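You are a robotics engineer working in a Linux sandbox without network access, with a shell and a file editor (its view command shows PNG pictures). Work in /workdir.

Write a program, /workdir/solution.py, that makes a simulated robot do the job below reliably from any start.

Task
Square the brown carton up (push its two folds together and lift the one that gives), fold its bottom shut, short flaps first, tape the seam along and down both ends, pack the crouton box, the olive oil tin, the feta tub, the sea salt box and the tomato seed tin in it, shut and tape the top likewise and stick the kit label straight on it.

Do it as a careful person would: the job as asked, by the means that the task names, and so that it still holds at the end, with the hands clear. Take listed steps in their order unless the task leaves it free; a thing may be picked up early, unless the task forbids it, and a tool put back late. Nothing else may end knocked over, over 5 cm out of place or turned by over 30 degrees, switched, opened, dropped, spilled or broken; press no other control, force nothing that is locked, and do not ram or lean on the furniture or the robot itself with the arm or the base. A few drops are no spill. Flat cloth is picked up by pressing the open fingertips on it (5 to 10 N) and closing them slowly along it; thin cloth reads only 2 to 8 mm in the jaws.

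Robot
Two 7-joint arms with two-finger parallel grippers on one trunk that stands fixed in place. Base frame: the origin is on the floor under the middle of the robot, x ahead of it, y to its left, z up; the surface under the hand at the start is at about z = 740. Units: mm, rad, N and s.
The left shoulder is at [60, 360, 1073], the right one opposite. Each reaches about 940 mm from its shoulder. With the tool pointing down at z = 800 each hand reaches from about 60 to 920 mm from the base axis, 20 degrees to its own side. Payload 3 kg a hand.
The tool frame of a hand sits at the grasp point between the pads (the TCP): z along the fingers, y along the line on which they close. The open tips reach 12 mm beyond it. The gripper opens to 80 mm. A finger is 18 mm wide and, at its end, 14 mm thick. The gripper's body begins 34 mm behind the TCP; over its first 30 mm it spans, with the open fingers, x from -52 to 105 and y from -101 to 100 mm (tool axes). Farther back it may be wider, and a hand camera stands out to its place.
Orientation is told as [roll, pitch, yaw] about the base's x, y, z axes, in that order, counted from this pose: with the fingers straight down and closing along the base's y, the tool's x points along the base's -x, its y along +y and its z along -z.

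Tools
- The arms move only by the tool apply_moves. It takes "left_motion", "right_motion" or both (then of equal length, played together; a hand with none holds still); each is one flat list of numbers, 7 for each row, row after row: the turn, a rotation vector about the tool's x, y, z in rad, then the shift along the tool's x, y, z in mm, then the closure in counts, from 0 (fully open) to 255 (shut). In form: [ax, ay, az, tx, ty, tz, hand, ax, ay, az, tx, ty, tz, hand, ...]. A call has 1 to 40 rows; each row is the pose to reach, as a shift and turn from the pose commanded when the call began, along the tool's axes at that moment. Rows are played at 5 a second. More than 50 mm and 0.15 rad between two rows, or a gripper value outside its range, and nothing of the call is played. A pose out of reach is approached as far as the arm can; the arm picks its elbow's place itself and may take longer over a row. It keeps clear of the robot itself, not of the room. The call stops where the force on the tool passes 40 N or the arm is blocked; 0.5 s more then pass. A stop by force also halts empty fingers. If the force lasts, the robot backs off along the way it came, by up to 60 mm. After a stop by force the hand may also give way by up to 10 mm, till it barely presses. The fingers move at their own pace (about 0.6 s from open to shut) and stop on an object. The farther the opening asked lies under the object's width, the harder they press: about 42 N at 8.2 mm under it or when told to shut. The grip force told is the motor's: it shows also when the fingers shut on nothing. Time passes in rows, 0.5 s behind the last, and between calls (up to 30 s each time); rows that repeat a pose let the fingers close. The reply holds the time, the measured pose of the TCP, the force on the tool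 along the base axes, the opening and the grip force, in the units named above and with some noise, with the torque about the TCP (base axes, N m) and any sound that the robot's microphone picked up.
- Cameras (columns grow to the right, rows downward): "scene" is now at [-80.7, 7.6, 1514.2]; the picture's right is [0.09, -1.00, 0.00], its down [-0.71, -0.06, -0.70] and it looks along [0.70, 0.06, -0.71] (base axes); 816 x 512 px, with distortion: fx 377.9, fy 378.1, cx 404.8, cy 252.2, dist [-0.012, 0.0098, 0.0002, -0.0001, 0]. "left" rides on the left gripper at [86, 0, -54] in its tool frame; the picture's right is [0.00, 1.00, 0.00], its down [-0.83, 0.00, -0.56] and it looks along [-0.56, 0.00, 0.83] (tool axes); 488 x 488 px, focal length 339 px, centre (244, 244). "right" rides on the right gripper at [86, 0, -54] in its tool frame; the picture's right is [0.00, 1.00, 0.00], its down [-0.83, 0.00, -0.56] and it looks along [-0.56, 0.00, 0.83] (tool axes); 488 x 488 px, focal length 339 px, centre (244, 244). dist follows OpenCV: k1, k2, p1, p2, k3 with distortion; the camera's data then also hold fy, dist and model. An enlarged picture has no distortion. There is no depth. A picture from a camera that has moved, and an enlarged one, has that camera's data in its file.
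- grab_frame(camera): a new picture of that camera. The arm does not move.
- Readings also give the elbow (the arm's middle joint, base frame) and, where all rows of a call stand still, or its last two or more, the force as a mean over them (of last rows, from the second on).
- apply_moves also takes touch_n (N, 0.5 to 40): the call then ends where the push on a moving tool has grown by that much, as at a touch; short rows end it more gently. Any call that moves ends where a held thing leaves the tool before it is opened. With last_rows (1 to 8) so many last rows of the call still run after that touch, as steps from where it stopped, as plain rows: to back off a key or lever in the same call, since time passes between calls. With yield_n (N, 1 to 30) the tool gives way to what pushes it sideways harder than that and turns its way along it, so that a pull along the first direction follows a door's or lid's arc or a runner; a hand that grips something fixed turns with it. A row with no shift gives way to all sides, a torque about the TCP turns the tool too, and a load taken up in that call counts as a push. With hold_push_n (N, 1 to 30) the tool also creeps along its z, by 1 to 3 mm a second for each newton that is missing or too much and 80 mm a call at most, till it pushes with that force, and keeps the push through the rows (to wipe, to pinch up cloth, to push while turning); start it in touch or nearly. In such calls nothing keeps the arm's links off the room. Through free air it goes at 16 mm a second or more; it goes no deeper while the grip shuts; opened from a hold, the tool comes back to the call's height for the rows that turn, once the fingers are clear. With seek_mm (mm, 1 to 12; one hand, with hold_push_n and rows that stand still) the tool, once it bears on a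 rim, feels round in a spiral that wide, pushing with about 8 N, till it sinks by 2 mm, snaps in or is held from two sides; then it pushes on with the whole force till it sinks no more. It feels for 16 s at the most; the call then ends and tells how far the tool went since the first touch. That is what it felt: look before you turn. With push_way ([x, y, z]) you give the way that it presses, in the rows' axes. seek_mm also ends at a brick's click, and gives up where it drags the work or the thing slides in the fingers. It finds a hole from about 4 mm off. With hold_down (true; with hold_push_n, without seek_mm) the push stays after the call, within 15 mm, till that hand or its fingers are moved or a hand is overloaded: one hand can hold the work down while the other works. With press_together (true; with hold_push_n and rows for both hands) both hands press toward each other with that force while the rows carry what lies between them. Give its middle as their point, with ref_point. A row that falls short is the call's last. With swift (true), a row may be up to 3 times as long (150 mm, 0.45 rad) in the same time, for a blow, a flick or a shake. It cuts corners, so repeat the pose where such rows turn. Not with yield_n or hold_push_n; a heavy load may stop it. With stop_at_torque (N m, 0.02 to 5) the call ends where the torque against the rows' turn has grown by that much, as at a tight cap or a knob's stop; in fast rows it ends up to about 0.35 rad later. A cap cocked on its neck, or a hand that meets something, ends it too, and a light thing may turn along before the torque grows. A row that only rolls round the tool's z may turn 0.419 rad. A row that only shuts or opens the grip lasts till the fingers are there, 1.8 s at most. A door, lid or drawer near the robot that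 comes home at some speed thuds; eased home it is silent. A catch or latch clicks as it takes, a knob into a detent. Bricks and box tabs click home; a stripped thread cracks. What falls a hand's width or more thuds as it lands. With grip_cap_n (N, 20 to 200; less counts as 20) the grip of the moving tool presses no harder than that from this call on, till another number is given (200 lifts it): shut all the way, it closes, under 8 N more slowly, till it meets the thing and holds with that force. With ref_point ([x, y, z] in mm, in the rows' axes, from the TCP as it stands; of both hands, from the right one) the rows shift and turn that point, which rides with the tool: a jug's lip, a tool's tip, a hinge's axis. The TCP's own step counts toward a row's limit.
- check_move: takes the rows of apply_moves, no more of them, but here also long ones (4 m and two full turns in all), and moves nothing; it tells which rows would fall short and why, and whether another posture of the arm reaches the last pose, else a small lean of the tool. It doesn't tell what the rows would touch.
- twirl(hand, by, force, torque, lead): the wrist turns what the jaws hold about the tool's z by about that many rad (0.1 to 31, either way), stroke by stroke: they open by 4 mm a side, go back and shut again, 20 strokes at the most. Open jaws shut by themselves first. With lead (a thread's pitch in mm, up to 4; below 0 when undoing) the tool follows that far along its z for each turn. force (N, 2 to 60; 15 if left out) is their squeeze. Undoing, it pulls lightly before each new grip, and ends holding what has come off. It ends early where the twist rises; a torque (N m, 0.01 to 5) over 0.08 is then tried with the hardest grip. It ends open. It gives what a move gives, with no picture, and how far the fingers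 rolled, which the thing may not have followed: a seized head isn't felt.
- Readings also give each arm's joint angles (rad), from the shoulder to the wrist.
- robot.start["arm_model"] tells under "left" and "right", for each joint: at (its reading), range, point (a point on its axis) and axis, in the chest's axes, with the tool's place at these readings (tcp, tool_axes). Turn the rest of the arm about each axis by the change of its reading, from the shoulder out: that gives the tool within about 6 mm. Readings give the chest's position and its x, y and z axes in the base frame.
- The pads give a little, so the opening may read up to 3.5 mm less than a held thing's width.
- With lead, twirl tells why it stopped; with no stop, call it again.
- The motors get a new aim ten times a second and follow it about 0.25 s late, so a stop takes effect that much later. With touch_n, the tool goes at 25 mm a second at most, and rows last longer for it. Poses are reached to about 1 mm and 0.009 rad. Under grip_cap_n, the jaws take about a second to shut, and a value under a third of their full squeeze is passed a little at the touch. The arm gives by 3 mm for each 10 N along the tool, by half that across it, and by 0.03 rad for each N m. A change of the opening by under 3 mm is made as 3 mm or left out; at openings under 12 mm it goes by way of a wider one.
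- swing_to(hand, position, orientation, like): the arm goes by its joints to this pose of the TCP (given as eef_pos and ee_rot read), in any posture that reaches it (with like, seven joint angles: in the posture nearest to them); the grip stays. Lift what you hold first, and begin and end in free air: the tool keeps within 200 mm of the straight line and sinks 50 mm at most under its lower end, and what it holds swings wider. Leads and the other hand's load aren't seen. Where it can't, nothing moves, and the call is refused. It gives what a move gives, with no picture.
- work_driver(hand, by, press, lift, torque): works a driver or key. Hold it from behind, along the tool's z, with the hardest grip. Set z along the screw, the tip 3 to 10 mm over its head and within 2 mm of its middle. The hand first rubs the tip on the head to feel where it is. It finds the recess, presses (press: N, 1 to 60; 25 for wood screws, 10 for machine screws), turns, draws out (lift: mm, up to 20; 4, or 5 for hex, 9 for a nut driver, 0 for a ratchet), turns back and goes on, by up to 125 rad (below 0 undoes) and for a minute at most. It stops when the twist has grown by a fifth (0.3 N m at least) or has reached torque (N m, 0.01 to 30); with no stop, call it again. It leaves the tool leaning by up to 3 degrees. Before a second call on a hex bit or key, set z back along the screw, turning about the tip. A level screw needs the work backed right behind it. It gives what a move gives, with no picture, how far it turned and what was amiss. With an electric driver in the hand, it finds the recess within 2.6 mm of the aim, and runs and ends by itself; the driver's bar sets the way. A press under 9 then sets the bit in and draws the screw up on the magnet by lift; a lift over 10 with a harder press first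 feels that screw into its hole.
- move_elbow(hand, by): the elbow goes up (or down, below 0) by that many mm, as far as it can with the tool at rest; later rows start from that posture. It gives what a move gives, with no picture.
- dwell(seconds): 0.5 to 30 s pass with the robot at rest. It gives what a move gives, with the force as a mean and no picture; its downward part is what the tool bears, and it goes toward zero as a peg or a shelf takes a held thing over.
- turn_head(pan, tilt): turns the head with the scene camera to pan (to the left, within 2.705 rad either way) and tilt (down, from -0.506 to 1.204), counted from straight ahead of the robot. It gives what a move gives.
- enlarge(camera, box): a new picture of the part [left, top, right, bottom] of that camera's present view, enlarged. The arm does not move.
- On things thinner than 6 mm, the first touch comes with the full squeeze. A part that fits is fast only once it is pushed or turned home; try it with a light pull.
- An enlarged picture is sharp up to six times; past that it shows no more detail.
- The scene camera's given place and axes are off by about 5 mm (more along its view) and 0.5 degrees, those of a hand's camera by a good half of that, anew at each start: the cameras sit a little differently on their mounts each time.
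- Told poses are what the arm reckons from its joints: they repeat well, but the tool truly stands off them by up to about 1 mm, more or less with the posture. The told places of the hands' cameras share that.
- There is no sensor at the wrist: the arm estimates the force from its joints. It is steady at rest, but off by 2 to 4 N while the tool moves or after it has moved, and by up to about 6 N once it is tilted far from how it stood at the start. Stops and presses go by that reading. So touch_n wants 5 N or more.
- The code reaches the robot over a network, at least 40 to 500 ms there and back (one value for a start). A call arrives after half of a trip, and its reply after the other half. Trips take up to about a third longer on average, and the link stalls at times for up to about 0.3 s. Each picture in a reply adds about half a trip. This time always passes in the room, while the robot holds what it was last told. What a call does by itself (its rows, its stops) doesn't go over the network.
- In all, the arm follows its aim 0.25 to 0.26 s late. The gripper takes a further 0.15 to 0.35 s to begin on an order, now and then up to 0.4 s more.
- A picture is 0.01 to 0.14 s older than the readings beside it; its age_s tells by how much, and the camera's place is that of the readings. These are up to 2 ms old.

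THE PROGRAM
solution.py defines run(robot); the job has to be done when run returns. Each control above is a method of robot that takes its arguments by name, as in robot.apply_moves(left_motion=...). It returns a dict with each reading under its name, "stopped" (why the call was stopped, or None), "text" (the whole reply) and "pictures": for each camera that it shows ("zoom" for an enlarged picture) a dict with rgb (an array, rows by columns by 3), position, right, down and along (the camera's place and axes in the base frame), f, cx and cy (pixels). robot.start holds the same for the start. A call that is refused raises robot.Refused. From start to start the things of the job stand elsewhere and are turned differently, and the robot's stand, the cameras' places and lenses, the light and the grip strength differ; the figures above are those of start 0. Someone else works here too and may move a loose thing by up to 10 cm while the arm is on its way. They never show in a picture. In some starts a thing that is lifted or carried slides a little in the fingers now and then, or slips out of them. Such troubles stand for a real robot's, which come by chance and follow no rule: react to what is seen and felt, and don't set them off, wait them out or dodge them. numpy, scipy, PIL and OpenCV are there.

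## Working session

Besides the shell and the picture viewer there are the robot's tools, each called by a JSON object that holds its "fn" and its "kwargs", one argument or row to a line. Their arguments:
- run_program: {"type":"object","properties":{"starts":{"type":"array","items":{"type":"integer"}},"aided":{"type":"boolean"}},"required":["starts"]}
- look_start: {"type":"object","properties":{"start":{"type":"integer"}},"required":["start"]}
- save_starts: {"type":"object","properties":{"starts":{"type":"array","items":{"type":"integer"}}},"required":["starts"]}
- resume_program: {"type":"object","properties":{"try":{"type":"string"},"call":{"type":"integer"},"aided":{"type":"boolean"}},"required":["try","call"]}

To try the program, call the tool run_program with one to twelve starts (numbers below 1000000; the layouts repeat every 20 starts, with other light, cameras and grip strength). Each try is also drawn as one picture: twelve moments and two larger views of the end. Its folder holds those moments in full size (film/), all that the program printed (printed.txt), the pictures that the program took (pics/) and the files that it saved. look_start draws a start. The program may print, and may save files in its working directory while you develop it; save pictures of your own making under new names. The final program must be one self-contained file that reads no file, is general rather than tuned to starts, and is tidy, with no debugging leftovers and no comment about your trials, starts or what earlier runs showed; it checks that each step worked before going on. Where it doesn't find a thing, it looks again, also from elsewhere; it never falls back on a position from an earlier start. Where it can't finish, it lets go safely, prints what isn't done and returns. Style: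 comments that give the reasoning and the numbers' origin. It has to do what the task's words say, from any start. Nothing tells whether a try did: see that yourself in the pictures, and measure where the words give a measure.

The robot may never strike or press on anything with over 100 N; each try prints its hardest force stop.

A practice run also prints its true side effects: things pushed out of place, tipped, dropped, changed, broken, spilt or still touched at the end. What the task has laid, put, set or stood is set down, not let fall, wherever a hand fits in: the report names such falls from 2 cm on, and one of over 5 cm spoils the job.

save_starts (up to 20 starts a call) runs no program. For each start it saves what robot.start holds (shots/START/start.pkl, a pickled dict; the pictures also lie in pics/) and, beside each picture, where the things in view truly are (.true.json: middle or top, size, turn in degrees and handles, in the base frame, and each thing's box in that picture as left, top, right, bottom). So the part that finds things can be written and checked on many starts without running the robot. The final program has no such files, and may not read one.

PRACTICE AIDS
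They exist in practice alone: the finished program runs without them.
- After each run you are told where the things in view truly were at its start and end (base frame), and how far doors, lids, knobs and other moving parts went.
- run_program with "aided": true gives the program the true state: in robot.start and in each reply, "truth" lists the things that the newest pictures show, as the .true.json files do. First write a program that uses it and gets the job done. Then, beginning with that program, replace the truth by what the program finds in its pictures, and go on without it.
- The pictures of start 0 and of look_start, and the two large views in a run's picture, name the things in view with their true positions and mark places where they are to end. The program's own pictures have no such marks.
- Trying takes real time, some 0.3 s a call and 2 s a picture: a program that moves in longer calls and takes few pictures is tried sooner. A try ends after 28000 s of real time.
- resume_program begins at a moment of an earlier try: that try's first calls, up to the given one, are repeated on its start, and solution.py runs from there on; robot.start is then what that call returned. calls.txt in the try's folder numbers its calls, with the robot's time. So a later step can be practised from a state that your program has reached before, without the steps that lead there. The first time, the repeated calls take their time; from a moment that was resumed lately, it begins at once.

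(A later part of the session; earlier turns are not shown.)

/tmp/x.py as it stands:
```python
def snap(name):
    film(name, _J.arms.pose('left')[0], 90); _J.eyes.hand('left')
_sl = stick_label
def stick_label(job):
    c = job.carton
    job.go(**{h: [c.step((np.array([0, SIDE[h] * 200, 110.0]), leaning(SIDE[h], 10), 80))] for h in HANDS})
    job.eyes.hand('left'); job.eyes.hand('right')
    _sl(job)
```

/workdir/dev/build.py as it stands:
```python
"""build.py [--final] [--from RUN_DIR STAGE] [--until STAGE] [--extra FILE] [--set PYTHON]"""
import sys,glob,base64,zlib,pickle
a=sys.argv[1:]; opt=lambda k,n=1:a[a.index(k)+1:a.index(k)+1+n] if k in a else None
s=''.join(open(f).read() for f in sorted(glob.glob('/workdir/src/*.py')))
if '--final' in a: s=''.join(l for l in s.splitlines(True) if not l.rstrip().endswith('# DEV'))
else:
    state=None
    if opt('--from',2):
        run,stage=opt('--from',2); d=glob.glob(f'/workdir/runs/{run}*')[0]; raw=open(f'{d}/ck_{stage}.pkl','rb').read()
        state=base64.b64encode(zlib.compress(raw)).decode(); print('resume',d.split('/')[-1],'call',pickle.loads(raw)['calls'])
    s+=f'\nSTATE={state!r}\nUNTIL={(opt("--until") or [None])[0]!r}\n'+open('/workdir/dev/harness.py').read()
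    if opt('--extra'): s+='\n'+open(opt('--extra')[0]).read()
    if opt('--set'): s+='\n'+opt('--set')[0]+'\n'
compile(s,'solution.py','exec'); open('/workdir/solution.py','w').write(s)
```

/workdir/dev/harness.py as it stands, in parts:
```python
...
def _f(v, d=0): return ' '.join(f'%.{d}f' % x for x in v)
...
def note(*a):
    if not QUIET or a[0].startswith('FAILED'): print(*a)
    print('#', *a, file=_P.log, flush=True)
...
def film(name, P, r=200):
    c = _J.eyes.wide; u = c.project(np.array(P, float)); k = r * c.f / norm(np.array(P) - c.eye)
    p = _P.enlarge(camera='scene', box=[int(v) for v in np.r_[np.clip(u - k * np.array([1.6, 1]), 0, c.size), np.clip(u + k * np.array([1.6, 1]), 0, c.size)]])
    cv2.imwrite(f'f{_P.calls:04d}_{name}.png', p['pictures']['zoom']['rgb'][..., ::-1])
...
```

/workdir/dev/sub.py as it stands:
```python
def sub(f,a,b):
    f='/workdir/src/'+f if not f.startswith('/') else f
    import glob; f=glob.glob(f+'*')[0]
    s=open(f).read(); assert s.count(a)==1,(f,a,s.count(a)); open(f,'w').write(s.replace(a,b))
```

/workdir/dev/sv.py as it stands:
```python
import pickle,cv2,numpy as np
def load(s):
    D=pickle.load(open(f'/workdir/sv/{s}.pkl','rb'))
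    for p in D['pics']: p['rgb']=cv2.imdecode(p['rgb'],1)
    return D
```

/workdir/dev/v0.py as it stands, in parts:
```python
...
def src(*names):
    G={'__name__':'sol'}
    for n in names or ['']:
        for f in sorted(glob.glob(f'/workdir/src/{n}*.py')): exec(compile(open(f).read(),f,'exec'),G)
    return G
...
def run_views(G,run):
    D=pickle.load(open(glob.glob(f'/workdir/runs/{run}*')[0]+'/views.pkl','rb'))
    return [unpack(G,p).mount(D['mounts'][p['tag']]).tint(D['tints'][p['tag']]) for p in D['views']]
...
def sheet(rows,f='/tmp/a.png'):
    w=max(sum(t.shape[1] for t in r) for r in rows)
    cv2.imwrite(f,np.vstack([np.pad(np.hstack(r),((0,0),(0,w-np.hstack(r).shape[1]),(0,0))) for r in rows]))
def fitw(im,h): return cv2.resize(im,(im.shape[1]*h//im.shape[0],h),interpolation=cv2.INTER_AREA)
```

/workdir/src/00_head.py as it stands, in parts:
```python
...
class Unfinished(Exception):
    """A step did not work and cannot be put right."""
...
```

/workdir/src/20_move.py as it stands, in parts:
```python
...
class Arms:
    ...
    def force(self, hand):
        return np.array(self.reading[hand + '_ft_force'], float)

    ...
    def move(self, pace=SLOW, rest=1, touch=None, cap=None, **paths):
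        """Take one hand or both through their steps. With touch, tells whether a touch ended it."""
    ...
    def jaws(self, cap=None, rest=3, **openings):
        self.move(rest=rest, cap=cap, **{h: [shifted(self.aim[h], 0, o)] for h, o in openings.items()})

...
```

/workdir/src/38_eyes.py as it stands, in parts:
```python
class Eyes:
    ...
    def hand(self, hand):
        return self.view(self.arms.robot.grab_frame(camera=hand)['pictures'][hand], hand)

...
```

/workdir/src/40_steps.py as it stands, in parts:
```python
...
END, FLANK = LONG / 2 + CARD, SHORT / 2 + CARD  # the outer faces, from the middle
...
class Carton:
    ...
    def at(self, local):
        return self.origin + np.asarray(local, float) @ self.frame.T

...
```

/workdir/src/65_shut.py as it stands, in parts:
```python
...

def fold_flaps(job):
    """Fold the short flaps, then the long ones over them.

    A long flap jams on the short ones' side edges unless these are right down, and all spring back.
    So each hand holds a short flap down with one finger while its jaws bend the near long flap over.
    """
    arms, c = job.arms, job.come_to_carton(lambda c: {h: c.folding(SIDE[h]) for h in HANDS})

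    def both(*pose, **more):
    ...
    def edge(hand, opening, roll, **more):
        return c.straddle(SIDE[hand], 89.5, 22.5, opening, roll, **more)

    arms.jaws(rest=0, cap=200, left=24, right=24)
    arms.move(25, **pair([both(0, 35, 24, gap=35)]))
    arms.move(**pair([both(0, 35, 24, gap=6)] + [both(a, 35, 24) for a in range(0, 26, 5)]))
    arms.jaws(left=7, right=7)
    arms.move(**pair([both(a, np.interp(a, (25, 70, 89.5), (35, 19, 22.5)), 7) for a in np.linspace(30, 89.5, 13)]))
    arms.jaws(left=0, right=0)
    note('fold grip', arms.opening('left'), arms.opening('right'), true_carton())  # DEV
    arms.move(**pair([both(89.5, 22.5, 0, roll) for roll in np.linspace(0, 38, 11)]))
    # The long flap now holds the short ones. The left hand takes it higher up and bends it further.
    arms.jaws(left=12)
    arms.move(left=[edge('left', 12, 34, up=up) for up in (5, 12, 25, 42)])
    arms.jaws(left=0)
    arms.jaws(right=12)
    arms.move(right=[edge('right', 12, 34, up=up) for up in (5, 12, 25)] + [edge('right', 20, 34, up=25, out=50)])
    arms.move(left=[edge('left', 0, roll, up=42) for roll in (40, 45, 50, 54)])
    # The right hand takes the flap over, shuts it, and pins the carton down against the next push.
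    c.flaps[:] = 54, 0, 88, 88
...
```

{"fn": "run_program", "kwargs": {
  "starts": [1,2,3,4],
  "aided": true
}}

```text
start 1: the program ran to its end; ended at 326 s after 165 calls; force stops 0; side effects: none; picture: runs/070_start1/film.png
truly, at the start (base frame, mm): brown carton middle [510.0, 135.0, 742.0], turned -79.0 degrees; crouton box middle [337.0, 300.0, 760.0], turned -90.0 degrees; brown carton inside top [467.0, 127.0, 828.0], turned -79.0 degrees; olive oil tin middle [407.0, 422.0, 756.0], turned 167.0 degrees; feta tub middle [436.0, 326.0, 758.0], turned 173.0 degrees; sea salt box middle [517.0, 467.0, 756.0], turned 128.0 degrees; tomato seed tin middle [409.0, -481.0, 751.0], turned 133.0 degrees; kit label middle [630.0, 371.0, 815.0], turned -110.0 degrees; brown carton back wall middle [543.0, -31.0, 752.0], turned to 178.0 degrees (shut 90.0, open 0.0); brown carton back bottom flap middle [451.0, -50.0, 752.0], turned to 0.0 degrees (shut 90.0, open 0.0); brown carton back top flap middle [635.0, -13.0, 752.0], turned to 0.0 degrees (shut 90.0, open 0.0); brown carton front bottom flap middle [418.0, 117.0, 742.0], turned to 0.0 degrees (shut 90.0, open 0.0); brown carton left wall middle [504.0, 170.0, 749.0], turned to 2.0 degrees (shut 90.0, open 0.0); brown carton front top flap middle [602.0, 153.0, 742.0], turned to 0.0 degrees (shut 90.0, open 0.0); brown carton left bottom flap middle [415.0, 152.0, 749.0], turned to 0.0 degrees (shut 90.0, open 0.0); brown carton left top flap middle [592.0, 187.0, 749.0], turned to 0.0 degrees (shut 90.0, open 0.0)
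truly, at the end (base frame, mm): brown carton middle [494.0, -59.0, 876.0], turned -61.0 degrees; crouton box middle [337.0, 300.0, 760.0], turned -90.0 degrees; brown carton inside top [570.0, -18.0, 921.0], turned -61.0 degrees; olive oil tin middle [407.0, 422.0, 756.0], turned 167.0 degrees; feta tub middle [436.0, 326.0, 758.0], turned 173.0 degrees; sea salt box middle [517.0, 467.0, 756.0], turned 128.0 degrees; tomato seed tin middle [409.0, -481.0, 751.0], turned 133.0 degrees; kit label middle [630.0, 371.0, 815.0], turned -110.0 degrees; brown carton left bottom flap middle [532.0, 51.0, 925.0], turned to 87.5 degrees (shut 90.0, open 0.0); brown carton back bottom flap middle [619.0, 9.0, 957.0], turned to 45.9 degrees (shut 90.0, open 0.0); brown carton left wall middle [512.0, 89.0, 876.0], turned to 89.7 degrees (shut 90.0, open 0.0); brown carton front bottom flap middle [524.0, -43.0, 954.0], turned to 51.1 degrees (shut 90.0, open 0.0); brown carton right wall middle [629.0, -124.0, 876.0], turned to 89.7 degrees (shut 90.0, open 0.0); brown carton back wall middle [647.0, 24.0, 876.0], turned to 90.3 degrees (shut 90.0, open 0.0); brown carton right bottom flap middle [609.0, -87.0, 925.0], turned to 87.2 degrees (shut 90.0, open 0.0); brown carton left top flap middle [512.0, 89.0, 787.0], turned to 0.0 degrees (shut 90.0, open 0.0)
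truly, parts that move: brown carton back wall turns from 90 (shut) to 0 (open) degrees: 178 at the start, 45 to 178 on the way, 90.3 at the end; brown carton back bottom flap turns from 90 (shut) to 0 (open) degrees: 0 at the start, 0 to 90.3 on the way, 45.9 at the end; brown carton back top flap turns from 90 (shut) to 0 (open) degrees: 0 at the start, 0 to 2.4 on the way, 2.4 at the end; brown carton front bottom flap turns from 90 (shut) to 0 (open) degrees: 0 at the start, -0.3 to 90.3 on the way, 51.1 at the end; brown carton left wall turns from 90 (shut) to 0 (open) degrees: 2 at the start, 2 to 135 on the way, 89.7 at the end; brown carton front top flap turns from 90 (shut) to 0 (open) degrees: 0 at the start, -1.7 to 0.3 on the way, -1.1 at the end; brown carton left bottom flap turns from 90 (shut) to 0 (open) degrees: 0 at the start, 0 to 100.3 on the way, 87.5 at the end; brown carton left top flap turns from 90 (shut) to 0 (open) degrees: 0 at the start, 0 to 0 on the way, 0 at the end
FAILED in tape_bottom call 164 Stopped('stopped (right hand): the held thing left the tool; the commanded pose is now the measured one') ['tape_bottom:2041', 'tape:2030', 'lay_tape:1959', 'come_to_carton:1622', 'go:1541', 'travel:483', 'swing:460']
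calls 165 refused 0 t 325.0 wall 478

start 2: the program ran to its end; ended at 301 s after 166 calls; force stops 1, the hardest at 50 N; side effects: kit carton front bottom is still touched; picture: runs/070_start2/film.png
truly, at the start (base frame, mm): crouton box middle [381.0, 219.0, 760.0], turned -172.0 degrees; brown carton inside top [424.0, 55.0, 828.0], turned -90.0 degrees; olive oil tin middle [372.0, 395.0, 756.0], turned -105.0 degrees; feta tub middle [470.0, 442.0, 758.0], turned 61.0 degrees; sea salt box middle [500.0, 321.0, 756.0], turned -105.0 degrees; tomato seed tin middle [444.0, -480.0, 751.0], turned -121.0 degrees; kit label middle [604.0, 300.0, 815.0], turned -90.0 degrees; brown carton back wall middle [469.0, -115.0, 752.0], turned to 178.0 degrees (shut 90.0, open 0.0); brown carton back top flap middle [563.0, -115.0, 752.0], turned to 0.0 degrees (shut 90.0, open 0.0); brown carton back bottom flap middle [375.0, -115.0, 752.0], turned to 0.0 degrees (shut 90.0, open 0.0); brown carton left wall middle [469.0, 90.0, 749.0], turned to 2.0 degrees (shut 90.0, open 0.0); brown carton front top flap middle [563.0, 55.0, 742.0], turned to 0.0 degrees (shut 90.0, open 0.0); brown carton left top flap middle [559.0, 90.0, 749.0], turned to 0.0 degrees (shut 90.0, open 0.0); brown carton front bottom flap middle [375.0, 55.0, 742.0], turned to 0.0 degrees (shut 90.0, open 0.0); brown carton left bottom flap middle [379.0, 90.0, 749.0], turned to 0.0 degrees (shut 90.0, open 0.0); label feeder middle [630.0, 300.0, 777.0], turned -90.0 degrees
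truly, at the end (base frame, mm): brown carton middle [546.0, -74.0, 876.0], turned -62.0 degrees; crouton box middle [355.0, 266.0, 760.0], turned 98.0 degrees; brown carton inside top [622.0, -33.0, 921.0], turned -62.0 degrees; olive oil tin middle [372.0, 395.0, 756.0], turned -105.0 degrees; feta tub middle [470.0, 442.0, 758.0], turned 61.0 degrees; sea salt box middle [500.0, 321.0, 756.0], turned -105.0 degrees; tomato seed tin middle [444.0, -480.0, 751.0], turned -121.0 degrees; kit label middle [604.0, 300.0, 815.0], turned -90.0 degrees; brown carton front bottom flap middle [563.0, -65.0, 966.0], turned to 26.9 degrees (shut 90.0, open 0.0); brown carton left bottom flap middle [585.0, 39.0, 930.0], turned to 81.4 degrees (shut 90.0, open 0.0); brown carton back bottom flap middle [696.0, 11.0, 970.0], turned to 0.9 degrees (shut 90.0, open 0.0); brown carton right bottom flap middle [657.0, -101.0, 925.0], turned to 87.7 degrees (shut 90.0, open 0.0); brown carton left wall middle [564.0, 76.0, 876.0], turned to 91.6 degrees (shut 90.0, open 0.0); brown carton back wall middle [697.0, 12.0, 876.0], turned to 88.4 degrees (shut 90.0, open 0.0); brown carton right wall middle [679.0, -139.0, 876.0], turned to 91.6 degrees (shut 90.0, open 0.0); brown carton front top flap middle [546.0, -74.0, 783.0], turned to -0.3 degrees (shut 90.0, open 0.0)
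truly, parts that move: brown carton back wall turns from 90 (shut) to 0 (open) degrees: 178 at the start, 45 to 178 on the way, 88.4 at the end; brown carton back top flap turns from 90 (shut) to 0 (open) degrees: 0 at the start, 0 to 0.1 on the way, 0.1 at the end; brown carton back bottom flap turns from 90 (shut) to 0 (open) degrees: 0 at the start, -1.2 to 0.9 on the way, 0.9 at the end; brown carton left wall turns from 90 (shut) to 0 (open) degrees: 2 at the start, 2 to 135 on the way, 91.6 at the end; brown carton front top flap turns from 90 (shut) to 0 (open) degrees: 0 at the start, -2.3 to 0.8 on the way, -0.3 at the end; brown carton left top flap turns from 90 (shut) to 0 (open) degrees: 0 at the start, 0 to 0 on the way, 0 at the end; brown carton front bottom flap turns from 90 (shut) to 0 (open) degrees: 0 at the start, -0.3 to 48.1 on the way, 26.9 at the end; brown carton left bottom flap turns from 90 (shut) to 0 (open) degrees: 0 at the start, -0.2 to 99.2 on the way, 81.4 at the end
FAILED in shut_bottom call 165 Stopped('stopped in row 21 (left hand): the force on the tool passed its limit at 50 N (the readings are from after the stop); the commanded pose is now the measured one') ['shut_bottom:2037', 'shut:1911', 'fold_flaps:1903', 'move:409']
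calls 166 refused 0 t 300.8 wall 467

start 3: the program ran to its end; ended at 238 s after 124 calls; force stops 1, the hardest at 46 N; side effects: kit carton front bottom is still touched; picture: runs/070_start3/film.png
truly, at the start (base frame, mm): brown carton middle [474.0, 64.0, 742.0], turned -72.0 degrees; crouton box middle [367.0, 305.0, 760.0], turned 94.0 degrees; brown carton inside top [432.0, 50.0, 828.0], turned -72.0 degrees; olive oil tin middle [340.0, 504.0, 756.0], turned 75.0 degrees; feta tub middle [682.0, 144.0, 758.0], turned -105.0 degrees; sea salt box middle [514.0, 451.0, 756.0], turned 94.0 degrees; tomato seed tin middle [341.0, -470.0, 751.0], turned -102.0 degrees; kit label middle [624.0, 312.0, 815.0], turned -86.0 degrees; brown carton back wall middle [528.0, -97.0, 752.0], turned to 178.0 degrees (shut 90.0, open 0.0); brown carton back bottom flap middle [439.0, -126.0, 752.0], turned to 0.0 degrees (shut 90.0, open 0.0); brown carton back top flap middle [617.0, -67.0, 752.0], turned to 0.0 degrees (shut 90.0, open 0.0); brown carton front bottom flap middle [385.0, 35.0, 742.0], turned to 0.0 degrees (shut 90.0, open 0.0); brown carton left wall middle [463.0, 98.0, 749.0], turned to 2.0 degrees (shut 90.0, open 0.0); brown carton left bottom flap middle [378.0, 69.0, 749.0], turned to 0.0 degrees (shut 90.0, open 0.0); label feeder middle [650.0, 314.0, 777.0], turned -86.0 degrees; brown carton front top flap middle [563.0, 94.0, 742.0], turned to 0.0 degrees (shut 90.0, open 0.0)
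truly, at the end (base frame, mm): brown carton middle [550.0, -19.0, 876.0], turned -59.0 degrees; crouton box middle [367.0, 305.0, 760.0], turned 94.0 degrees; brown carton inside top [625.0, 25.0, 921.0], turned -59.0 degrees; olive oil tin middle [340.0, 504.0, 756.0], turned 75.0 degrees; feta tub middle [698.0, 155.0, 758.0], turned -101.0 degrees; sea salt box middle [514.0, 451.0, 756.0], turned 94.0 degrees; tomato seed tin middle [341.0, -470.0, 751.0], turned -102.0 degrees; kit label middle [624.0, 312.0, 815.0], turned -86.0 degrees; brown carton back bottom flap middle [699.0, 73.0, 970.0], turned to -1.4 degrees (shut 90.0, open 0.0); brown carton front bottom flap middle [567.0, -9.0, 966.0], turned to 26.4 degrees (shut 90.0, open 0.0); brown carton right bottom flap middle [663.0, -41.0, 926.0], turned to 86.6 degrees (shut 90.0, open 0.0); brown carton left bottom flap middle [584.0, 95.0, 929.0], turned to 82.4 degrees (shut 90.0, open 0.0); brown carton back wall middle [698.0, 72.0, 876.0], turned to 89.0 degrees (shut 90.0, open 0.0); brown carton right wall middle [686.0, -78.0, 876.0], turned to 91.0 degrees (shut 90.0, open 0.0); brown carton front top flap middle [549.0, -19.0, 783.0], turned to -1.1 degrees (shut 90.0, open 0.0); brown carton left wall middle [562.0, 132.0, 876.0], turned to 91.0 degrees (shut 90.0, open 0.0)
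truly, parts that move: brown carton back wall turns from 90 (shut) to 0 (open) degrees: 178 at the start, 45 to 178 on the way, 89 at the end; brown carton back bottom flap turns from 90 (shut) to 0 (open) degrees: 0 at the start, -1.6 to 0 on the way, -1.4 at the end; brown carton back top flap turns from 90 (shut) to 0 (open) degrees: 0 at the start, 0 to 0 on the way, 0 at the end; brown carton front bottom flap turns from 90 (shut) to 0 (open) degrees: 0 at the start, -0.1 to 48.6 on the way, 26.4 at the end; brown carton left wall turns from 90 (shut) to 0 (open) degrees: 2 at the start, 2 to 135 on the way, 91 at the end; brown carton left bottom flap turns from 90 (shut) to 0 (open) degrees: 0 at the start, -0.2 to 99.1 on the way, 82.4 at the end; brown carton front top flap turns from 90 (shut) to 0 (open) degrees: 0 at the start, -2.3 to 0.3 on the way, -1.1 at the end; brown carton right bottom flap turns from 90 (shut) to 0 (open) degrees: -0 at the start, -0.2 to 102.6 on the way, 86.6 at the end
FAILED in shut_bottom call 123 Stopped('stopped in row 4 (left hand): the force on the tool passed its limit at 46 N (the readings are from after the stop); the commanded pose is now the measured one') ['shut_bottom:2037', 'shut:1911', 'fold_flaps:1902', 'move:409']
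calls 124 refused 0 t 238.1 wall 390

start 4: the program ran to its end; ended at 393 s after 235 calls; force stops 0; side effects: kit carton back bottom is still touched; kit gun is still touched; picture: runs/070_start4/film.png
truly, at the start (base frame, mm): crouton box middle [308.0, 208.0, 760.0], turned 171.0 degrees; brown carton inside top [374.0, 5.0, 828.0], turned -90.0 degrees; olive oil tin middle [323.0, 390.0, 756.0], turned 52.0 degrees; feta tub middle [449.0, 220.0, 758.0], turned -157.0 degrees; sea salt box middle [461.0, 337.0, 756.0], turned -136.0 degrees; tomato seed tin middle [303.0, -574.0, 751.0], turned -4.0 degrees; kit label middle [554.0, 250.0, 815.0], turned -90.0 degrees; leaflet middle [793.0, -110.0, 873.0], turned -90.0 degrees; brown carton back top flap middle [513.0, -165.0, 752.0], turned to 0.0 degrees (shut 90.0, open 0.0); label feeder middle [580.0, 250.0, 777.0], turned -90.0 degrees; brown carton back wall middle [419.0, -165.0, 752.0], turned to 178.0 degrees (shut 90.0, open 0.0); brown carton front top flap middle [513.0, 5.0, 742.0], turned to 0.0 degrees (shut 90.0, open 0.0); brown carton left top flap middle [509.0, 40.0, 749.0], turned to 0.0 degrees (shut 90.0, open 0.0); brown carton left wall middle [419.0, 40.0, 749.0], turned to 2.0 degrees (shut 90.0, open 0.0); green tape gun middle [448.0, -406.0, 769.0], turned 2.0 degrees; brown carton back bottom flap middle [325.0, -165.0, 752.0], turned to 0.0 degrees (shut 90.0, open 0.0)
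truly, at the end (base frame, mm): brown carton middle [480.0, -95.0, 876.0], turned -65.0 degrees; crouton box middle [308.0, 208.0, 760.0], turned 171.0 degrees; brown carton inside top [559.0, -58.0, 921.0], turned -65.0 degrees; olive oil tin middle [323.0, 390.0, 756.0], turned 52.0 degrees; feta tub middle [449.0, 220.0, 758.0], turned -157.0 degrees; sea salt box middle [461.0, 337.0, 756.0], turned -136.0 degrees; tomato seed tin middle [303.0, -574.0, 751.0], turned -4.0 degrees; kit label middle [554.0, 250.0, 815.0], turned -90.0 degrees; brown carton back bottom flap middle [600.0, -44.0, 927.0], turned to 90.3 degrees (shut 90.0, open 0.0); green tape gun middle [492.0, 95.0, 1024.0], turned -68.0 degrees; brown carton right bottom flap middle [594.0, -131.0, 923.0], turned to 90.0 degrees (shut 90.0, open 0.0); brown carton back wall middle [639.0, -26.0, 876.0], turned to 91.6 degrees (shut 90.0, open 0.0); brown carton front bottom flap middle [519.0, -77.0, 927.0], turned to 90.2 degrees (shut 90.0, open 0.0); brown carton right wall middle [612.0, -171.0, 876.0], turned to 88.4 degrees (shut 90.0, open 0.0); brown carton left bottom flap middle [525.0, 10.0, 923.0], turned to 90.0 degrees (shut 90.0, open 0.0); brown carton back top flap middle [640.0, -26.0, 783.0], turned to -0.3 degrees (shut 90.0, open 0.0)
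truly, parts that move: brown carton back top flap turns from 90 (shut) to 0 (open) degrees: 0 at the start, -0.3 to 0.5 on the way, -0.3 at the end; brown carton back wall turns from 90 (shut) to 0 (open) degrees: 178 at the start, 45 to 178 on the way, 91.6 at the end; brown carton front top flap turns from 90 (shut) to 0 (open) degrees: 0 at the start, -4 to 0 on the way, -1.4 at the end; brown carton left top flap turns from 90 (shut) to 0 (open) degrees: 0 at the start, 0 to 0 on the way, 0 at the end; brown carton left wall turns from 90 (shut) to 0 (open) degrees: 2 at the start, 2 to 135 on the way, 88.3 at the end; brown carton back bottom flap turns from 90 (shut) to 0 (open) degrees: 0 at the start, 0 to 90.3 on the way, 90.3 at the end; brown carton right wall turns from 90 (shut) to 0 (open) degrees: 2 at the start, 2 to 135 on the way, 88.4 at the end; brown carton right top flap turns from 90 (shut) to 0 (open) degrees: -0 at the start, -0 to -0 on the way, -0 at the end
FAILED in tape_bottom call 234 AttributeError("'int' object has no attribute 'startswith'") ['tape_bottom:2041', 'tape:2030', 'lay_tape:2022', 'tell:1972', 'note:2252']
calls 235 refused 0 t 393.2 wall 654
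```

```bash
cd /workdir && cat > dev/lg <<'E'
#!/bin/bash
# lg RUN FROM TO : log lines by call number, shortened
awk -v a=$2 -v b=$3 '{ if ($1+0>0) n=$1+0; if (n>=a && n<=b) print }' /workdir/runs/$1/log.txt | sed -E 's/<(shut|tape)_(bottom|top)//; s/<(shut|tape|pack|square_up|stick_label) / /; s/^([0-9]+) move</\1 /; s/travel<go</go</; s/ t([0-9]+)\.[0-9]/ t\1/' | cut -c1-${4:-210}
E
chmod +x dev/lg; dev/lg 070_start1 150 165 300; echo; dev/lg 070_start2 140 165 | grep -v swing
```

```text
150 hand<see_carton<look_at_carton 
151 hand<see_carton<look_at_carton 
152 scene<see_carton<look_at_carton 
# carton 574 -33 24.9 -0.9 51 47 85 85 q0.54 TRUE C 494 -70 876 y-65 t90 bbf=46 btf=2 bw=90 fbf=52 ftf=-1 lbf=88 lw=90 rbf=87 rw=90
##### tape_bottom
153 swing<go<take_gun t302 l:505 138 1088 F 1 -0 2 o80 r:666 -324 1066 F -1 1 -0 o80
154 swing<go<take_gun t304 l:505 139 1088 F 2 0 3 o80 r:605 -304 1003 F -0 -1 0 o80
155 swing<go<take_gun t307 l:505 139 1088 F -1 0 3 o80 r:403 -308 898 F 1 1 2 o80
156 go<take_gun t308 l:505 139 1088 F -0 0 3 o80 r:403 -309 897 F 1 0 1 o42
157 hand<look<take_gun 
158 take_gun t311 l:505 139 1088 F 1 -1 1 o80 r:419 -305 800 F -0 -2 1 o42
159 take_gun t313 l:505 139 1088 F 0 -1 2 o80 r:431 -304 774 F 0 -1 1 o42
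160 jaws<take_gun t315 l:505 139 1088 F 0 -1 2 o80 r:431 -304 774 F -1 -2 0 o22
161 nudge<take_gun t317 l:505 139 1088 F 1 -1 0 o80 r:431 -304 804 F -0 -0 -4 o22 [tape INr 31 -17 19 -54 0 -20 y5 t0]
162 nudge<take_gun t319 l:505 138 1088 F 1 -1 2 o80 r:431 -305 882 F -0 -0 -4 o22
163 swing<go<come_to_carton<lay_tape t323 l:505 139 1088 F 0 1 2 o80 r:578 -458 945 F -1 -2 -6 o22
164 swing<go<come_to_carton<lay_tape t325 l:505 139 1088 F 0 1 1 o80 r:636 -343 1035 F 0 -1 -1 o0 heard: thud STOP stopped (right hand): the held thing left the tool; the commanded pose is now the measured one [brown at 494 -59 876 y-61 t90 d10]
# FAILED in tape_bottom call 164 Stopped('stopped (right hand): the held thing left the tool; the commanded pose is now the measured one') ['tape_bottom:2041', 'tape:2030', 'lay_tape:1959', 'come_to_carton:1622', 'go:1541', 'travel:483', 'swing:460']
165 film 

140 jaws<fold_flaps t248 l:461 11 942 F -5 0 5 o11 r:533 -186 940 F 2 2 6 o3
141 fold_flaps t250 l:482 19 973 F -4 -1 -1 o12 r:532 -185 940 F -1 2 8 o4 [brown at 494 -82 885 y-74 t90 d12]
142 jaws<fold_flaps t251 l:481 19 973 F -5 -1 -1 o3 r:532 -186 940 F -1 2 8 o4
143 jaws<fold_flaps t254 l:482 20 973 F -4 -1 -1 o3 r:532 -186 942 F 0 1 4 o11
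144 fold_flaps t257 l:482 20 973 F -4 -0 -0 o3 r:561 -229 959 F 0 2 2 o20 [brown at 498 -88 893 y-70 t95 d11]
145 fold_flaps t259 l:495 23 962 F -5 -2 3 o5 r:561 -229 959 F 1 3 2 o20 [brown at 505 -88 889 y-70 t95 d8]
146 nudge<fold_flaps t260 l:495 24 961 F -4 -2 2 o4 r:568 -248 1029 F 2 2 -0 o20
152 go<fold_flaps t272 l:495 24 961 F -6 -2 2 o3 r:520 -120 1071 F 2 3 -1 o0
153 fold_flaps t274 l:495 23 961 F -5 -2 2 o3 r:523 -121 992 F -1 2 0 o0
154 fold_flaps t275 l:496 24 960 F -2 -1 -1 o3 r:536 -115 973 F -2 2 3 o0
155 jaws<fold_flaps t277 l:495 24 960 F -4 -1 -1 o22 r:537 -115 971 F 0 2 -1 o0 [brown at 534 -81 876 y-63 t90 d36]
156 fold_flaps t279 l:478 71 960 F -4 -2 -1 o22 r:537 -115 971 F 1 2 -0 o0
157 fold_flaps t282 l:477 71 961 F -4 -2 -1 o22 r:549 -111 944 F -2 4 11 o0 [brown at 545 -75 876 y-62 t90 d13]
158 nudge<fold_flaps t283 l:470 89 1030 F -4 -2 -1 o22 r:549 -111 943 F -3 2 10 o0
163 go<fold_flaps t294 l:670 18 1073 F -1 -1 -0 o0 r:548 -111 940 F -2 1 4 o0
164 fold_flaps t295 l:672 19 1004 F -2 -1 0 o0 r:548 -111 940 F -2 1 4 o0
165 fold_flaps t300 l:595 -10 976 F -1 -1 3 o10 r:548 -112 939 F -0 4 -1 o0 STOP stopped in row 21 (left hand): the force on the tool passed its limit at 50 N (the readings are from after the
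# FAILED in shut_bottom call 165 Stopped('stopped in row 21 (left hand): the force on the tool passed its limit at 50 N (the readings are from after the stop); the commanded pose is now the measured one') ['shu
```

View /workdir/runs/070_start1/film.png

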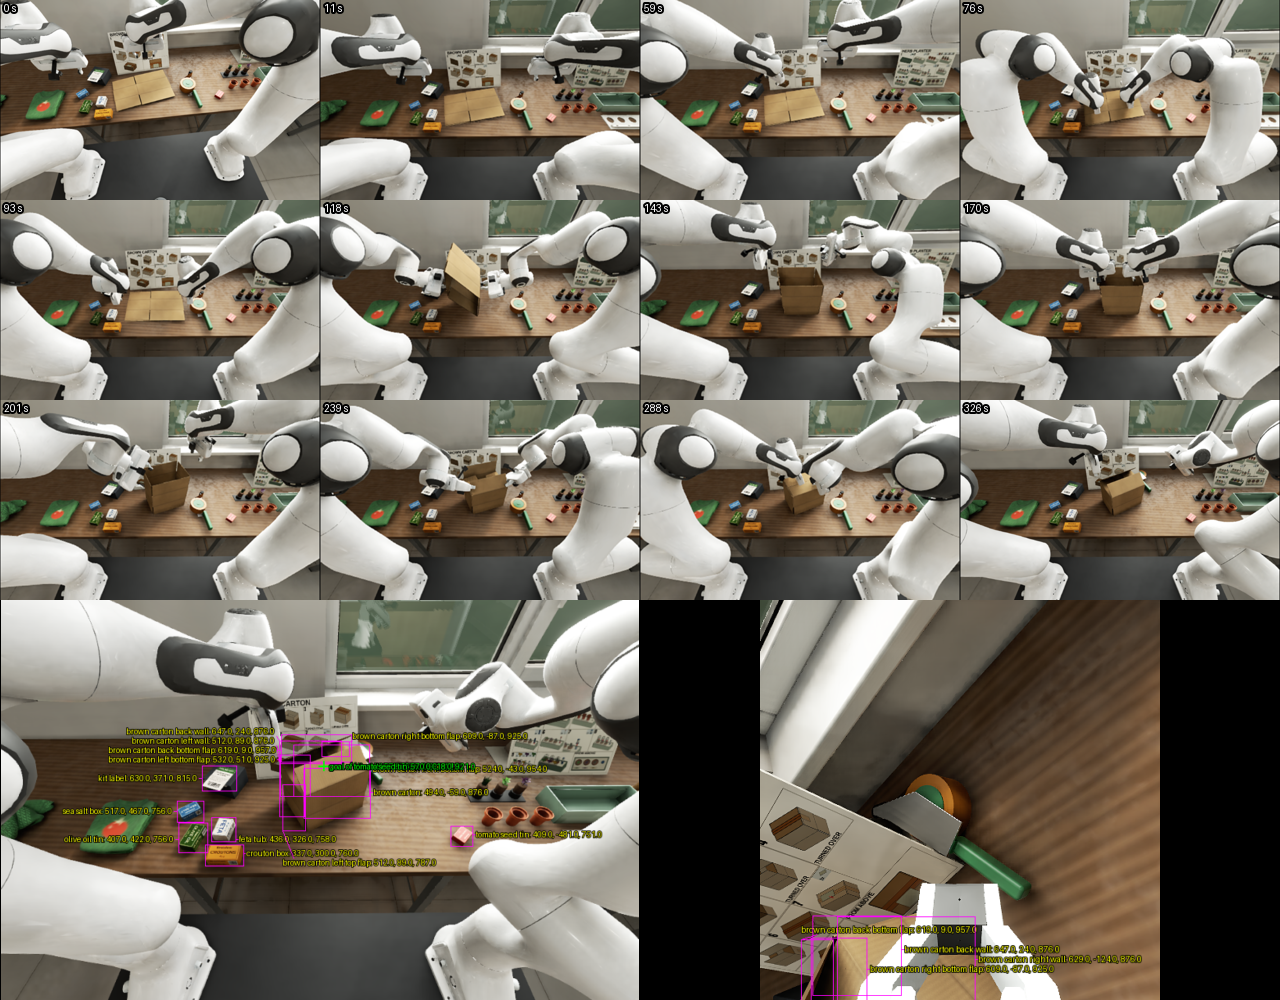

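```bash
cd /workdir && for s in 1 2 3 4; do echo == $s; grep -n 'fold_flaps\|fold grip\|folded' runs/070_start$s/log.txt | grep -v 'swing\|see_carton\|travel' | sed -E 's/^[0-9]+://; s/<shut.*bottom//; s/move<//; s/fold_flaps//; s/ t[0-9]+\.[0-9]//' | sed -n '5,19p' | cut -c1-150; done; grep -h '^# carton\|^# plan' runs/070_start[234]/log.txt | cut -c1-150
```

```text
== 1
115  l:453 30 942 F -0 5 7 o6 r:526 -168 943 F 2 -4 11 o6
116 jaws< l:453 30 942 F -0 5 6 o3 r:526 -169 943 F 2 -4 9 o3
# fold grip 3.2 3.2 TRUE C 490 -69 876 y-70 t90 bw=90 lbf=79 lw=90 rbf=77 rw=90
117  l:461 33 939 F -0 4 5 o3 r:534 -166 940 F 1 -4 5 o3
118 jaws< l:460 33 942 F -2 3 8 o12 r:534 -165 940 F 3 -2 5 o3
119  l:482 40 972 F 0 6 1 o12 r:533 -164 940 F 2 -1 6 o3 [brown at 491 -66 878 y-71 t90 d4]
120 jaws< l:482 40 972 F 2 5 0 o3 r:533 -164 940 F 1 -2 7 o4
121 jaws< l:482 40 973 F 0 4 -0 o3 r:532 -165 942 F 2 -2 5 o12
122  l:482 40 973 F 0 6 -1 o3 r:563 -208 959 F 2 0 2 o20
123  l:495 45 960 F 0 3 3 o3 r:563 -208 959 F 1 0 2 o20
124 nudge< l:495 45 960 F -1 4 4 o3 r:569 -226 1029 F 2 -1 0 o20
131  l:495 45 960 F 1 3 1 o3 r:524 -100 992 F 2 -2 2 o0
132  l:495 45 959 F 2 3 1 o3 r:538 -94 973 F -1 -2 4 o0
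133 jaws< l:495 45 959 F 1 4 1 o22 r:538 -94 973 F 0 -2 4 o0 [brown at 498 -66 876 y-69 t90 d7]
134  l:478 92 960 F 1 4 -0 o22 r:538 -94 974 F -0 -2 5 o0
== 2
137  l:453 9 943 F -5 0 7 o7 r:525 -190 943 F 3 -3 9 o7
138 jaws< l:453 8 942 F -4 0 6 o3 r:525 -190 942 F 4 -1 7 o3
# fold grip 3.4 3.4 TRUE C 489 -90 876 y-70 t90 bw=90 ftf=1 lbf=79 lw=90 rbf=78 rw=90
139  l:461 11 939 F -4 -0 5 o3 r:533 -186 940 F 2 2 5 o3
140 jaws< l:461 11 942 F -5 0 5 o11 r:533 -186 940 F 2 2 6 o3
141  l:482 19 973 F -4 -1 -1 o12 r:532 -185 940 F -1 2 8 o4 [brown at 494 -82 885 y-74 t90 d12]
142 jaws< l:481 19 973 F -5 -1 -1 o3 r:532 -186 940 F -1 2 8 o4
143 jaws< l:482 20 973 F -4 -1 -1 o3 r:532 -186 942 F 0 1 4 o11
144  l:482 20 973 F -4 -0 -0 o3 r:561 -229 959 F 0 2 2 o20 [brown at 498 -88 893 y-70 t95 d11]
145  l:495 23 962 F -5 -2 3 o5 r:561 -229 959 F 1 3 2 o20 [brown at 505 -88 889 y-70 t95 d8]
146 nudge< l:495 24 961 F -4 -2 2 o4 r:568 -248 1029 F 2 2 -0 o20
153  l:495 23 961 F -5 -2 2 o3 r:523 -121 992 F -1 2 0 o0
154  l:496 24 960 F -2 -1 -1 o3 r:536 -115 973 F -2 2 3 o0
155 jaws< l:495 24 960 F -4 -1 -1 o22 r:537 -115 971 F 0 2 -1 o0 [brown at 534 -81 876 y-63 t90 d36]
156  l:478 71 960 F -4 -2 -1 o22 r:537 -115 971 F 1 2 -0 o0
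== 3
96  l:452 68 942 F -0 -2 10 o7 r:525 -128 942 F 1 -1 13 o6
97 jaws< l:453 68 942 F -0 -5 9 o4 r:524 -128 942 F 0 -1 12 o4
# fold grip 3.5 3.5 TRUE C 488 -30 876 y-70 t90 bw=90 lbf=80 lw=90 rbf=81 rw=90
98  l:461 71 940 F 0 -5 7 o4 r:532 -125 940 F -1 -0 10 o4
99 jaws< l:460 70 942 F -0 -3 6 o12 r:532 -125 940 F 0 -1 10 o4
100  l:481 79 973 F 1 -4 0 o12 r:532 -124 940 F -1 -1 12 o4 [brown at 494 -22 886 y-74 t90 d14]
101 jaws< l:481 79 973 F 0 -5 1 o4 r:532 -125 940 F -2 -1 12 o4
102 jaws< l:481 79 973 F 1 -4 2 o4 r:532 -125 942 F -0 -3 8 o11
103  l:482 79 973 F -0 -4 0 o4 r:561 -168 958 F 1 1 5 o20 [brown at 498 -28 893 y-70 t94 d10]
104  l:494 83 961 F -1 -5 4 o6 r:561 -168 959 F 1 1 5 o20 [brown at 505 -28 888 y-71 t95 d9]
105 nudge< l:494 83 960 F -0 -5 3 o4 r:567 -186 1029 F 0 1 3 o20
112  l:494 84 960 F 0 -6 3 o4 r:522 -60 992 F -0 2 2 o0
113  l:495 84 959 F 4 -5 0 o4 r:536 -54 974 F -2 -1 6 o0
114 jaws< l:495 84 960 F 1 -5 0 o22 r:536 -55 972 F 1 0 2 o0 [brown at 533 -25 876 y-62 t90 d35] [feta at 687 148 758 y-104 t0 d6]
115  l:477 131 960 F 1 -5 1 o22 r:536 -55 972 F 1 -0 2 o0
== 4
114  l:440 18 942 F -3 -0 11 o8 r:496 -186 943 F -0 -5 9 o6
115 jaws< l:439 18 942 F -3 -0 8 o3 r:494 -185 942 F 1 -4 9 o3
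# fold grip 3.4 3.4 TRUE C 467 -83 876 y-75 t90 bw=90 lbf=79 lw=90 rbf=78 rw=90
116  l:448 21 940 F -4 -1 6 o3 r:503 -183 940 F 0 -3 2 o3
117 jaws< l:447 21 942 F -5 -1 8 o12 r:503 -183 940 F 1 -2 5 o3
118  l:469 27 973 F -2 -3 0 o12 r:503 -182 940 F -1 -3 5 o3 [brown at 469 -78 880 y-77 t90 d7]
119 jaws< l:469 27 973 F -1 -2 2 o3 r:502 -182 940 F -1 -3 5 o3
120 jaws< l:469 27 973 F -2 -1 2 o3 r:502 -182 942 F -0 -1 3 o12
121  l:469 27 973 F -2 -3 1 o3 r:528 -227 959 F -1 -2 -1 o20 [brown at 471 -82 884 y-74 t93 d6]
122  l:482 30 961 F -4 -3 3 o3 r:528 -227 959 F -2 -2 -3 o20
123 nudge< l:482 30 961 F -3 -2 3 o3 r:533 -246 1030 F 1 1 -2 o20
130  l:482 31 961 F -4 -4 2 o3 r:499 -116 993 F 0 1 -1 o0
131  l:483 31 960 F -2 -3 0 o3 r:513 -112 974 F -2 0 2 o0 [brown at 474 -81 882 y-74 t92 d4]
132 jaws< l:482 30 960 F -3 -2 1 o22 r:513 -112 974 F -0 1 3 o0 [brown at 486 -79 876 y-73 t90 d14]
133  l:469 79 960 F -4 -1 2 o22 r:513 -112 974 F -1 1 3 o0
# plan [488 -50 8] 70  [570 -60 20] 3  [570 -60 20] 3  [510 -60 40] 13  flat 468 -30 0
# plan [482 -47 6] 100 {'crouton box'} [570 -60 20] 3  [570 -60 20] 3  [510 -60 40] 13  flat 482 -47 6
# carton 512 -55 -0.6 12.7 0 1 0 0 q0.65 TRUE C 427 -73 876 y-91 t90 bw=77 lw=103 rw=103
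# carton 570 -60 20.2 -0.7 0 1 -1 0 q0.62 TRUE C 489 -89 876 y-70 t90 bw=90 lw=90 rw=90
# carton 570 -60 20.4 -0.7 0 2 1 0 q0.62 TRUE C 489 -89 876 y-70 t90 bw=90 lw=90 rw=90
# plan [501 -15 18] 15  [570 0 20] 7  [570 -40 25] 11  [510 40 40] 15  flat 501 -15 18
# carton 512 43 -0.4 12.2 0 1 0 -0 q0.64 TRUE C 427 25 876 y-90 t90 bw=78 lw=102 rw=102
# carton 570 0 20.1 -0.4 0 1 1 0 q0.61 TRUE C 488 -30 876 y-70 t90 bw=90 lw=90 rw=90
# carton 569 0 20.0 -0.2 -0 1 1 -0 q0.62 TRUE C 488 -30 876 y-70 t90 bw=90 lw=90 rw=90
# plan [459 -80 -8] 43  [550 -60 15] 8  [530 -120 20] 13  [510 -60 30] 17  flat 419 -80 -0
# carton 512 -53 -10.4 12.9 -0 1 0 0 q0.66 TRUE C 424 -57 876 y-100 t90 bw=77 lw=103 rw=103
# carton 550 -60 15.3 -0.6 0 1 1 0 q0.63 TRUE C 466 -82 876 y-75 t90 bw=90 lw=90 rw=90
# carton 550 -60 15.4 -0.8 0 1 1 0 q0.64 TRUE C 466 -82 876 y-75 t90 bw=90 lw=90 rw=90
# carton 559 -52 23.6 -1.9 52 46 87 91 q0.58 TRUE C 478 -85 876 y-66 t90 bbf=46 bw=92 fbf=53 ftf=-1 lbf=89 lw=88 rbf=88 rw=88
# carton 560 -52 23.5 -1.9 51 47 89 91 q0.55 TRUE C 478 -85 876 y-66 t90 bbf=46 bw=92 fbf=53 ftf=-1 lbf=89 lw=88 rbf=88 rw=88
```

```bash
cd /workdir && ./py - <<'E'
from sub import sub
sub('/workdir/dev/harness.py',"a[0].startswith('FAILED')","str(a[0]).startswith('FAILED')")
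E
python3 - <<'E'
s=open('/workdir/src/65_shut.py').read()
a=s.index('def fold_flaps'); b=s.index('    # The long flap now holds')
x=s[a:b]+'''
    def st(n):
        T=_P.truth; t=T['brown carton']; d=(np.array(t['centre'])-c.at((-FLANK+1.75,0,-46.5)))@c.frame
        print(n,'d',_f(d),'y%.0f t%d'%(t['yaw']+90-c.yaw,t['tilt']),*['%.1f'%T['brown carton %s bottom flap'%k]['now'] for k in ('front','left','right')],'L',_f(arms.force('left')@c.frame),_f(np.array(arms.reading['left_torque'])@c.frame,1),'R',_f(arms.force('right')@c.frame),_f(np.array(arms.reading['right_torque'])@c.frame,1))
    st('rolled'); film('a',c.at((-85,110,10)),60); job.eyes.hand('left')
    arms.jaws(left=12); st('open'); job.eyes.hand('left')
    for up in (3,6,10,15,20,30,42):
        arms.move(left=[edge('left',12,34,up=up)]); st(up)
        if up in (6,20): film('b',c.at((-85,110,10)),60); job.eyes.hand('left')
    raise Unfinished('x')
'''
open('/tmp/x.py','w').write(x)
E
./py dev/build.py --from 070_start2 shut_bottom --extra /tmp/x.py
```

```text
resume 070_start2 call 122
```

{"fn": "resume_program", "kwargs": {
  "try": "070_start2",
  "call": 122,
  "aided": true
}}

```text
start 2: the program ran to its end; ended at 257 s after 33 calls; force stops 0; side effects: kit carton right bottom is still touched; kit carton front bottom is still touched; picture: runs/071_start2/film.png
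truly, at the start (base frame, mm): crouton box middle [381.0, 219.0, 760.0], turned -172.0 degrees; brown carton inside top [424.0, 55.0, 828.0], turned -90.0 degrees; olive oil tin middle [372.0, 395.0, 756.0], turned -105.0 degrees; feta tub middle [470.0, 442.0, 758.0], turned 61.0 degrees; sea salt box middle [500.0, 321.0, 756.0], turned -105.0 degrees; tomato seed tin middle [444.0, -480.0, 751.0], turned -121.0 degrees; kit label middle [604.0, 300.0, 815.0], turned -90.0 degrees; brown carton back wall middle [469.0, -115.0, 752.0], turned to 178.0 degrees (shut 90.0, open 0.0); brown carton back top flap middle [563.0, -115.0, 752.0], turned to 0.0 degrees (shut 90.0, open 0.0); brown carton back bottom flap middle [375.0, -115.0, 752.0], turned to 0.0 degrees (shut 90.0, open 0.0); brown carton left wall middle [469.0, 90.0, 749.0], turned to 2.0 degrees (shut 90.0, open 0.0); brown carton front top flap middle [563.0, 55.0, 742.0], turned to 0.0 degrees (shut 90.0, open 0.0); brown carton left top flap middle [559.0, 90.0, 749.0], turned to 0.0 degrees (shut 90.0, open 0.0); brown carton front bottom flap middle [375.0, 55.0, 742.0], turned to 0.0 degrees (shut 90.0, open 0.0); brown carton left bottom flap middle [379.0, 90.0, 749.0], turned to 0.0 degrees (shut 90.0, open 0.0); label feeder middle [630.0, 300.0, 777.0], turned -90.0 degrees
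truly, at the end (base frame, mm): brown carton middle [492.0, -88.0, 879.0], turned -72.0 degrees; crouton box middle [355.0, 266.0, 760.0], turned 98.0 degrees; brown carton inside top [575.0, -62.0, 924.0], turned -72.0 degrees; olive oil tin middle [372.0, 395.0, 756.0], turned -105.0 degrees; feta tub middle [470.0, 442.0, 758.0], turned 61.0 degrees; sea salt box middle [500.0, 321.0, 756.0], turned -105.0 degrees; tomato seed tin middle [444.0, -480.0, 751.0], turned -121.0 degrees; kit label middle [604.0, 300.0, 815.0], turned -90.0 degrees; brown carton left bottom flap middle [551.0, 14.0, 932.0], turned to 84.9 degrees (shut 90.0, open 0.0); brown carton right bottom flap middle [598.0, -136.0, 918.0], turned to 98.1 degrees (shut 90.0, open 0.0); brown carton right wall middle [611.0, -176.0, 876.0], turned to 90.7 degrees (shut 90.0, open 0.0); brown carton front bottom flap middle [516.0, -82.0, 965.0], turned to 35.5 degrees (shut 90.0, open 0.0); brown carton left wall middle [537.0, 56.0, 883.0], turned to 90.7 degrees (shut 90.0, open 0.0); brown carton right top flap middle [610.0, -174.0, 786.0], turned to -0.0 degrees (shut 90.0, open 0.0); brown carton back bottom flap middle [657.0, -35.0, 973.0], turned to 0.0 degrees (shut 90.0, open 0.0); brown carton front top flap middle [491.0, -85.0, 786.0], turned to -0.4 degrees (shut 90.0, open 0.0)
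truly, parts that move: brown carton back wall turns from 90 (shut) to 0 (open) degrees: 178 at the start, 45 to 178 on the way, 90.4 at the end; brown carton back top flap turns from 90 (shut) to 0 (open) degrees: 0 at the start, 0 to 0.1 on the way, 0.1 at the end; brown carton back bottom flap turns from 90 (shut) to 0 (open) degrees: 0 at the start, 0 to 0 on the way, 0 at the end; brown carton left wall turns from 90 (shut) to 0 (open) degrees: 2 at the start, 2 to 135 on the way, 90.7 at the end; brown carton front top flap turns from 90 (shut) to 0 (open) degrees: 0 at the start, -0.8 to 1 on the way, -0.4 at the end; brown carton left top flap turns from 90 (shut) to 0 (open) degrees: 0 at the start, 0 to 0 on the way, 0 at the end; brown carton front bottom flap turns from 90 (shut) to 0 (open) degrees: 0 at the start, -0.3 to 36.9 on the way, 35.5 at the end; brown carton left bottom flap turns from 90 (shut) to 0 (open) degrees: 0 at the start, -0.2 to 97.4 on the way, 84.9 at the end
rolled d 0 -1 0 y-0 t90 36.9 97.4 98.3 L -4 1 4 -0.2 -0.6 0.7 R 1 -1 6 -0.5 -0.5 0.0
open d 1 -1 0 y-1 t90 36.0 97.4 98.2 L -5 0 5 -0.2 -0.1 0.6 R 2 -0 6 -0.5 -0.5 0.1
3 d 1 -1 0 y-1 t90 35.7 97.1 98.2 L -7 -1 2 -0.3 0.0 0.6 R 3 0 6 -0.5 -0.5 0.1
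6 d 2 -1 0 y-1 t90 35.2 95.8 98.1 L -6 -1 -3 -0.3 0.0 0.6 R 2 2 6 -0.4 -0.6 -0.1
10 d 4 -0 2 y-2 t90 34.7 92.4 98.0 L -5 -1 -5 -0.3 0.0 0.4 R 2 1 7 -0.3 -0.6 -0.1
15 d 5 0 3 y-2 t90 34.5 89.5 98.1 L -5 -1 -4 -0.3 0.0 0.5 R 2 1 8 -0.3 -0.6 -0.1
20 d 4 2 3 y-2 t90 35.0 84.8 98.1 L -4 -0 -2 -0.2 -0.0 0.5 R 2 2 7 -0.5 -0.4 0.0
30 d 4 1 3 y-2 t90 35.4 84.8 98.1 L -4 1 -3 -0.2 -0.1 0.7 R 2 2 7 -0.4 -0.4 0.1
42 d 4 1 3 y-2 t90 35.5 84.9 98.1 L -4 -0 -1 -0.2 -0.1 0.6 R 1 2 7 -0.5 -0.4 0.1
FAILED in shut_bottom call 154 Unfinished('x') ['shut_bottom:2037', 'shut:1911', 'fold_flaps:2334']
calls 155 refused 0 t 256.8 wall 62
```

```bash
cd /workdir && cat > /tmp/t.py <<'E'
from v0 import *
G=src(); globals().update(G)
V=run_views(G,'071')[-4:]
F=[fitw(cv2.imread(f),300) for f in sorted(glob.glob('runs/071_start2/f0*.png'))]
sheet([[fitw(v.rgb[200:,100:388,::-1].copy(),360) for v in V],F[:3]])
E
./py /tmp/t.py
```

```text
(no output)
```

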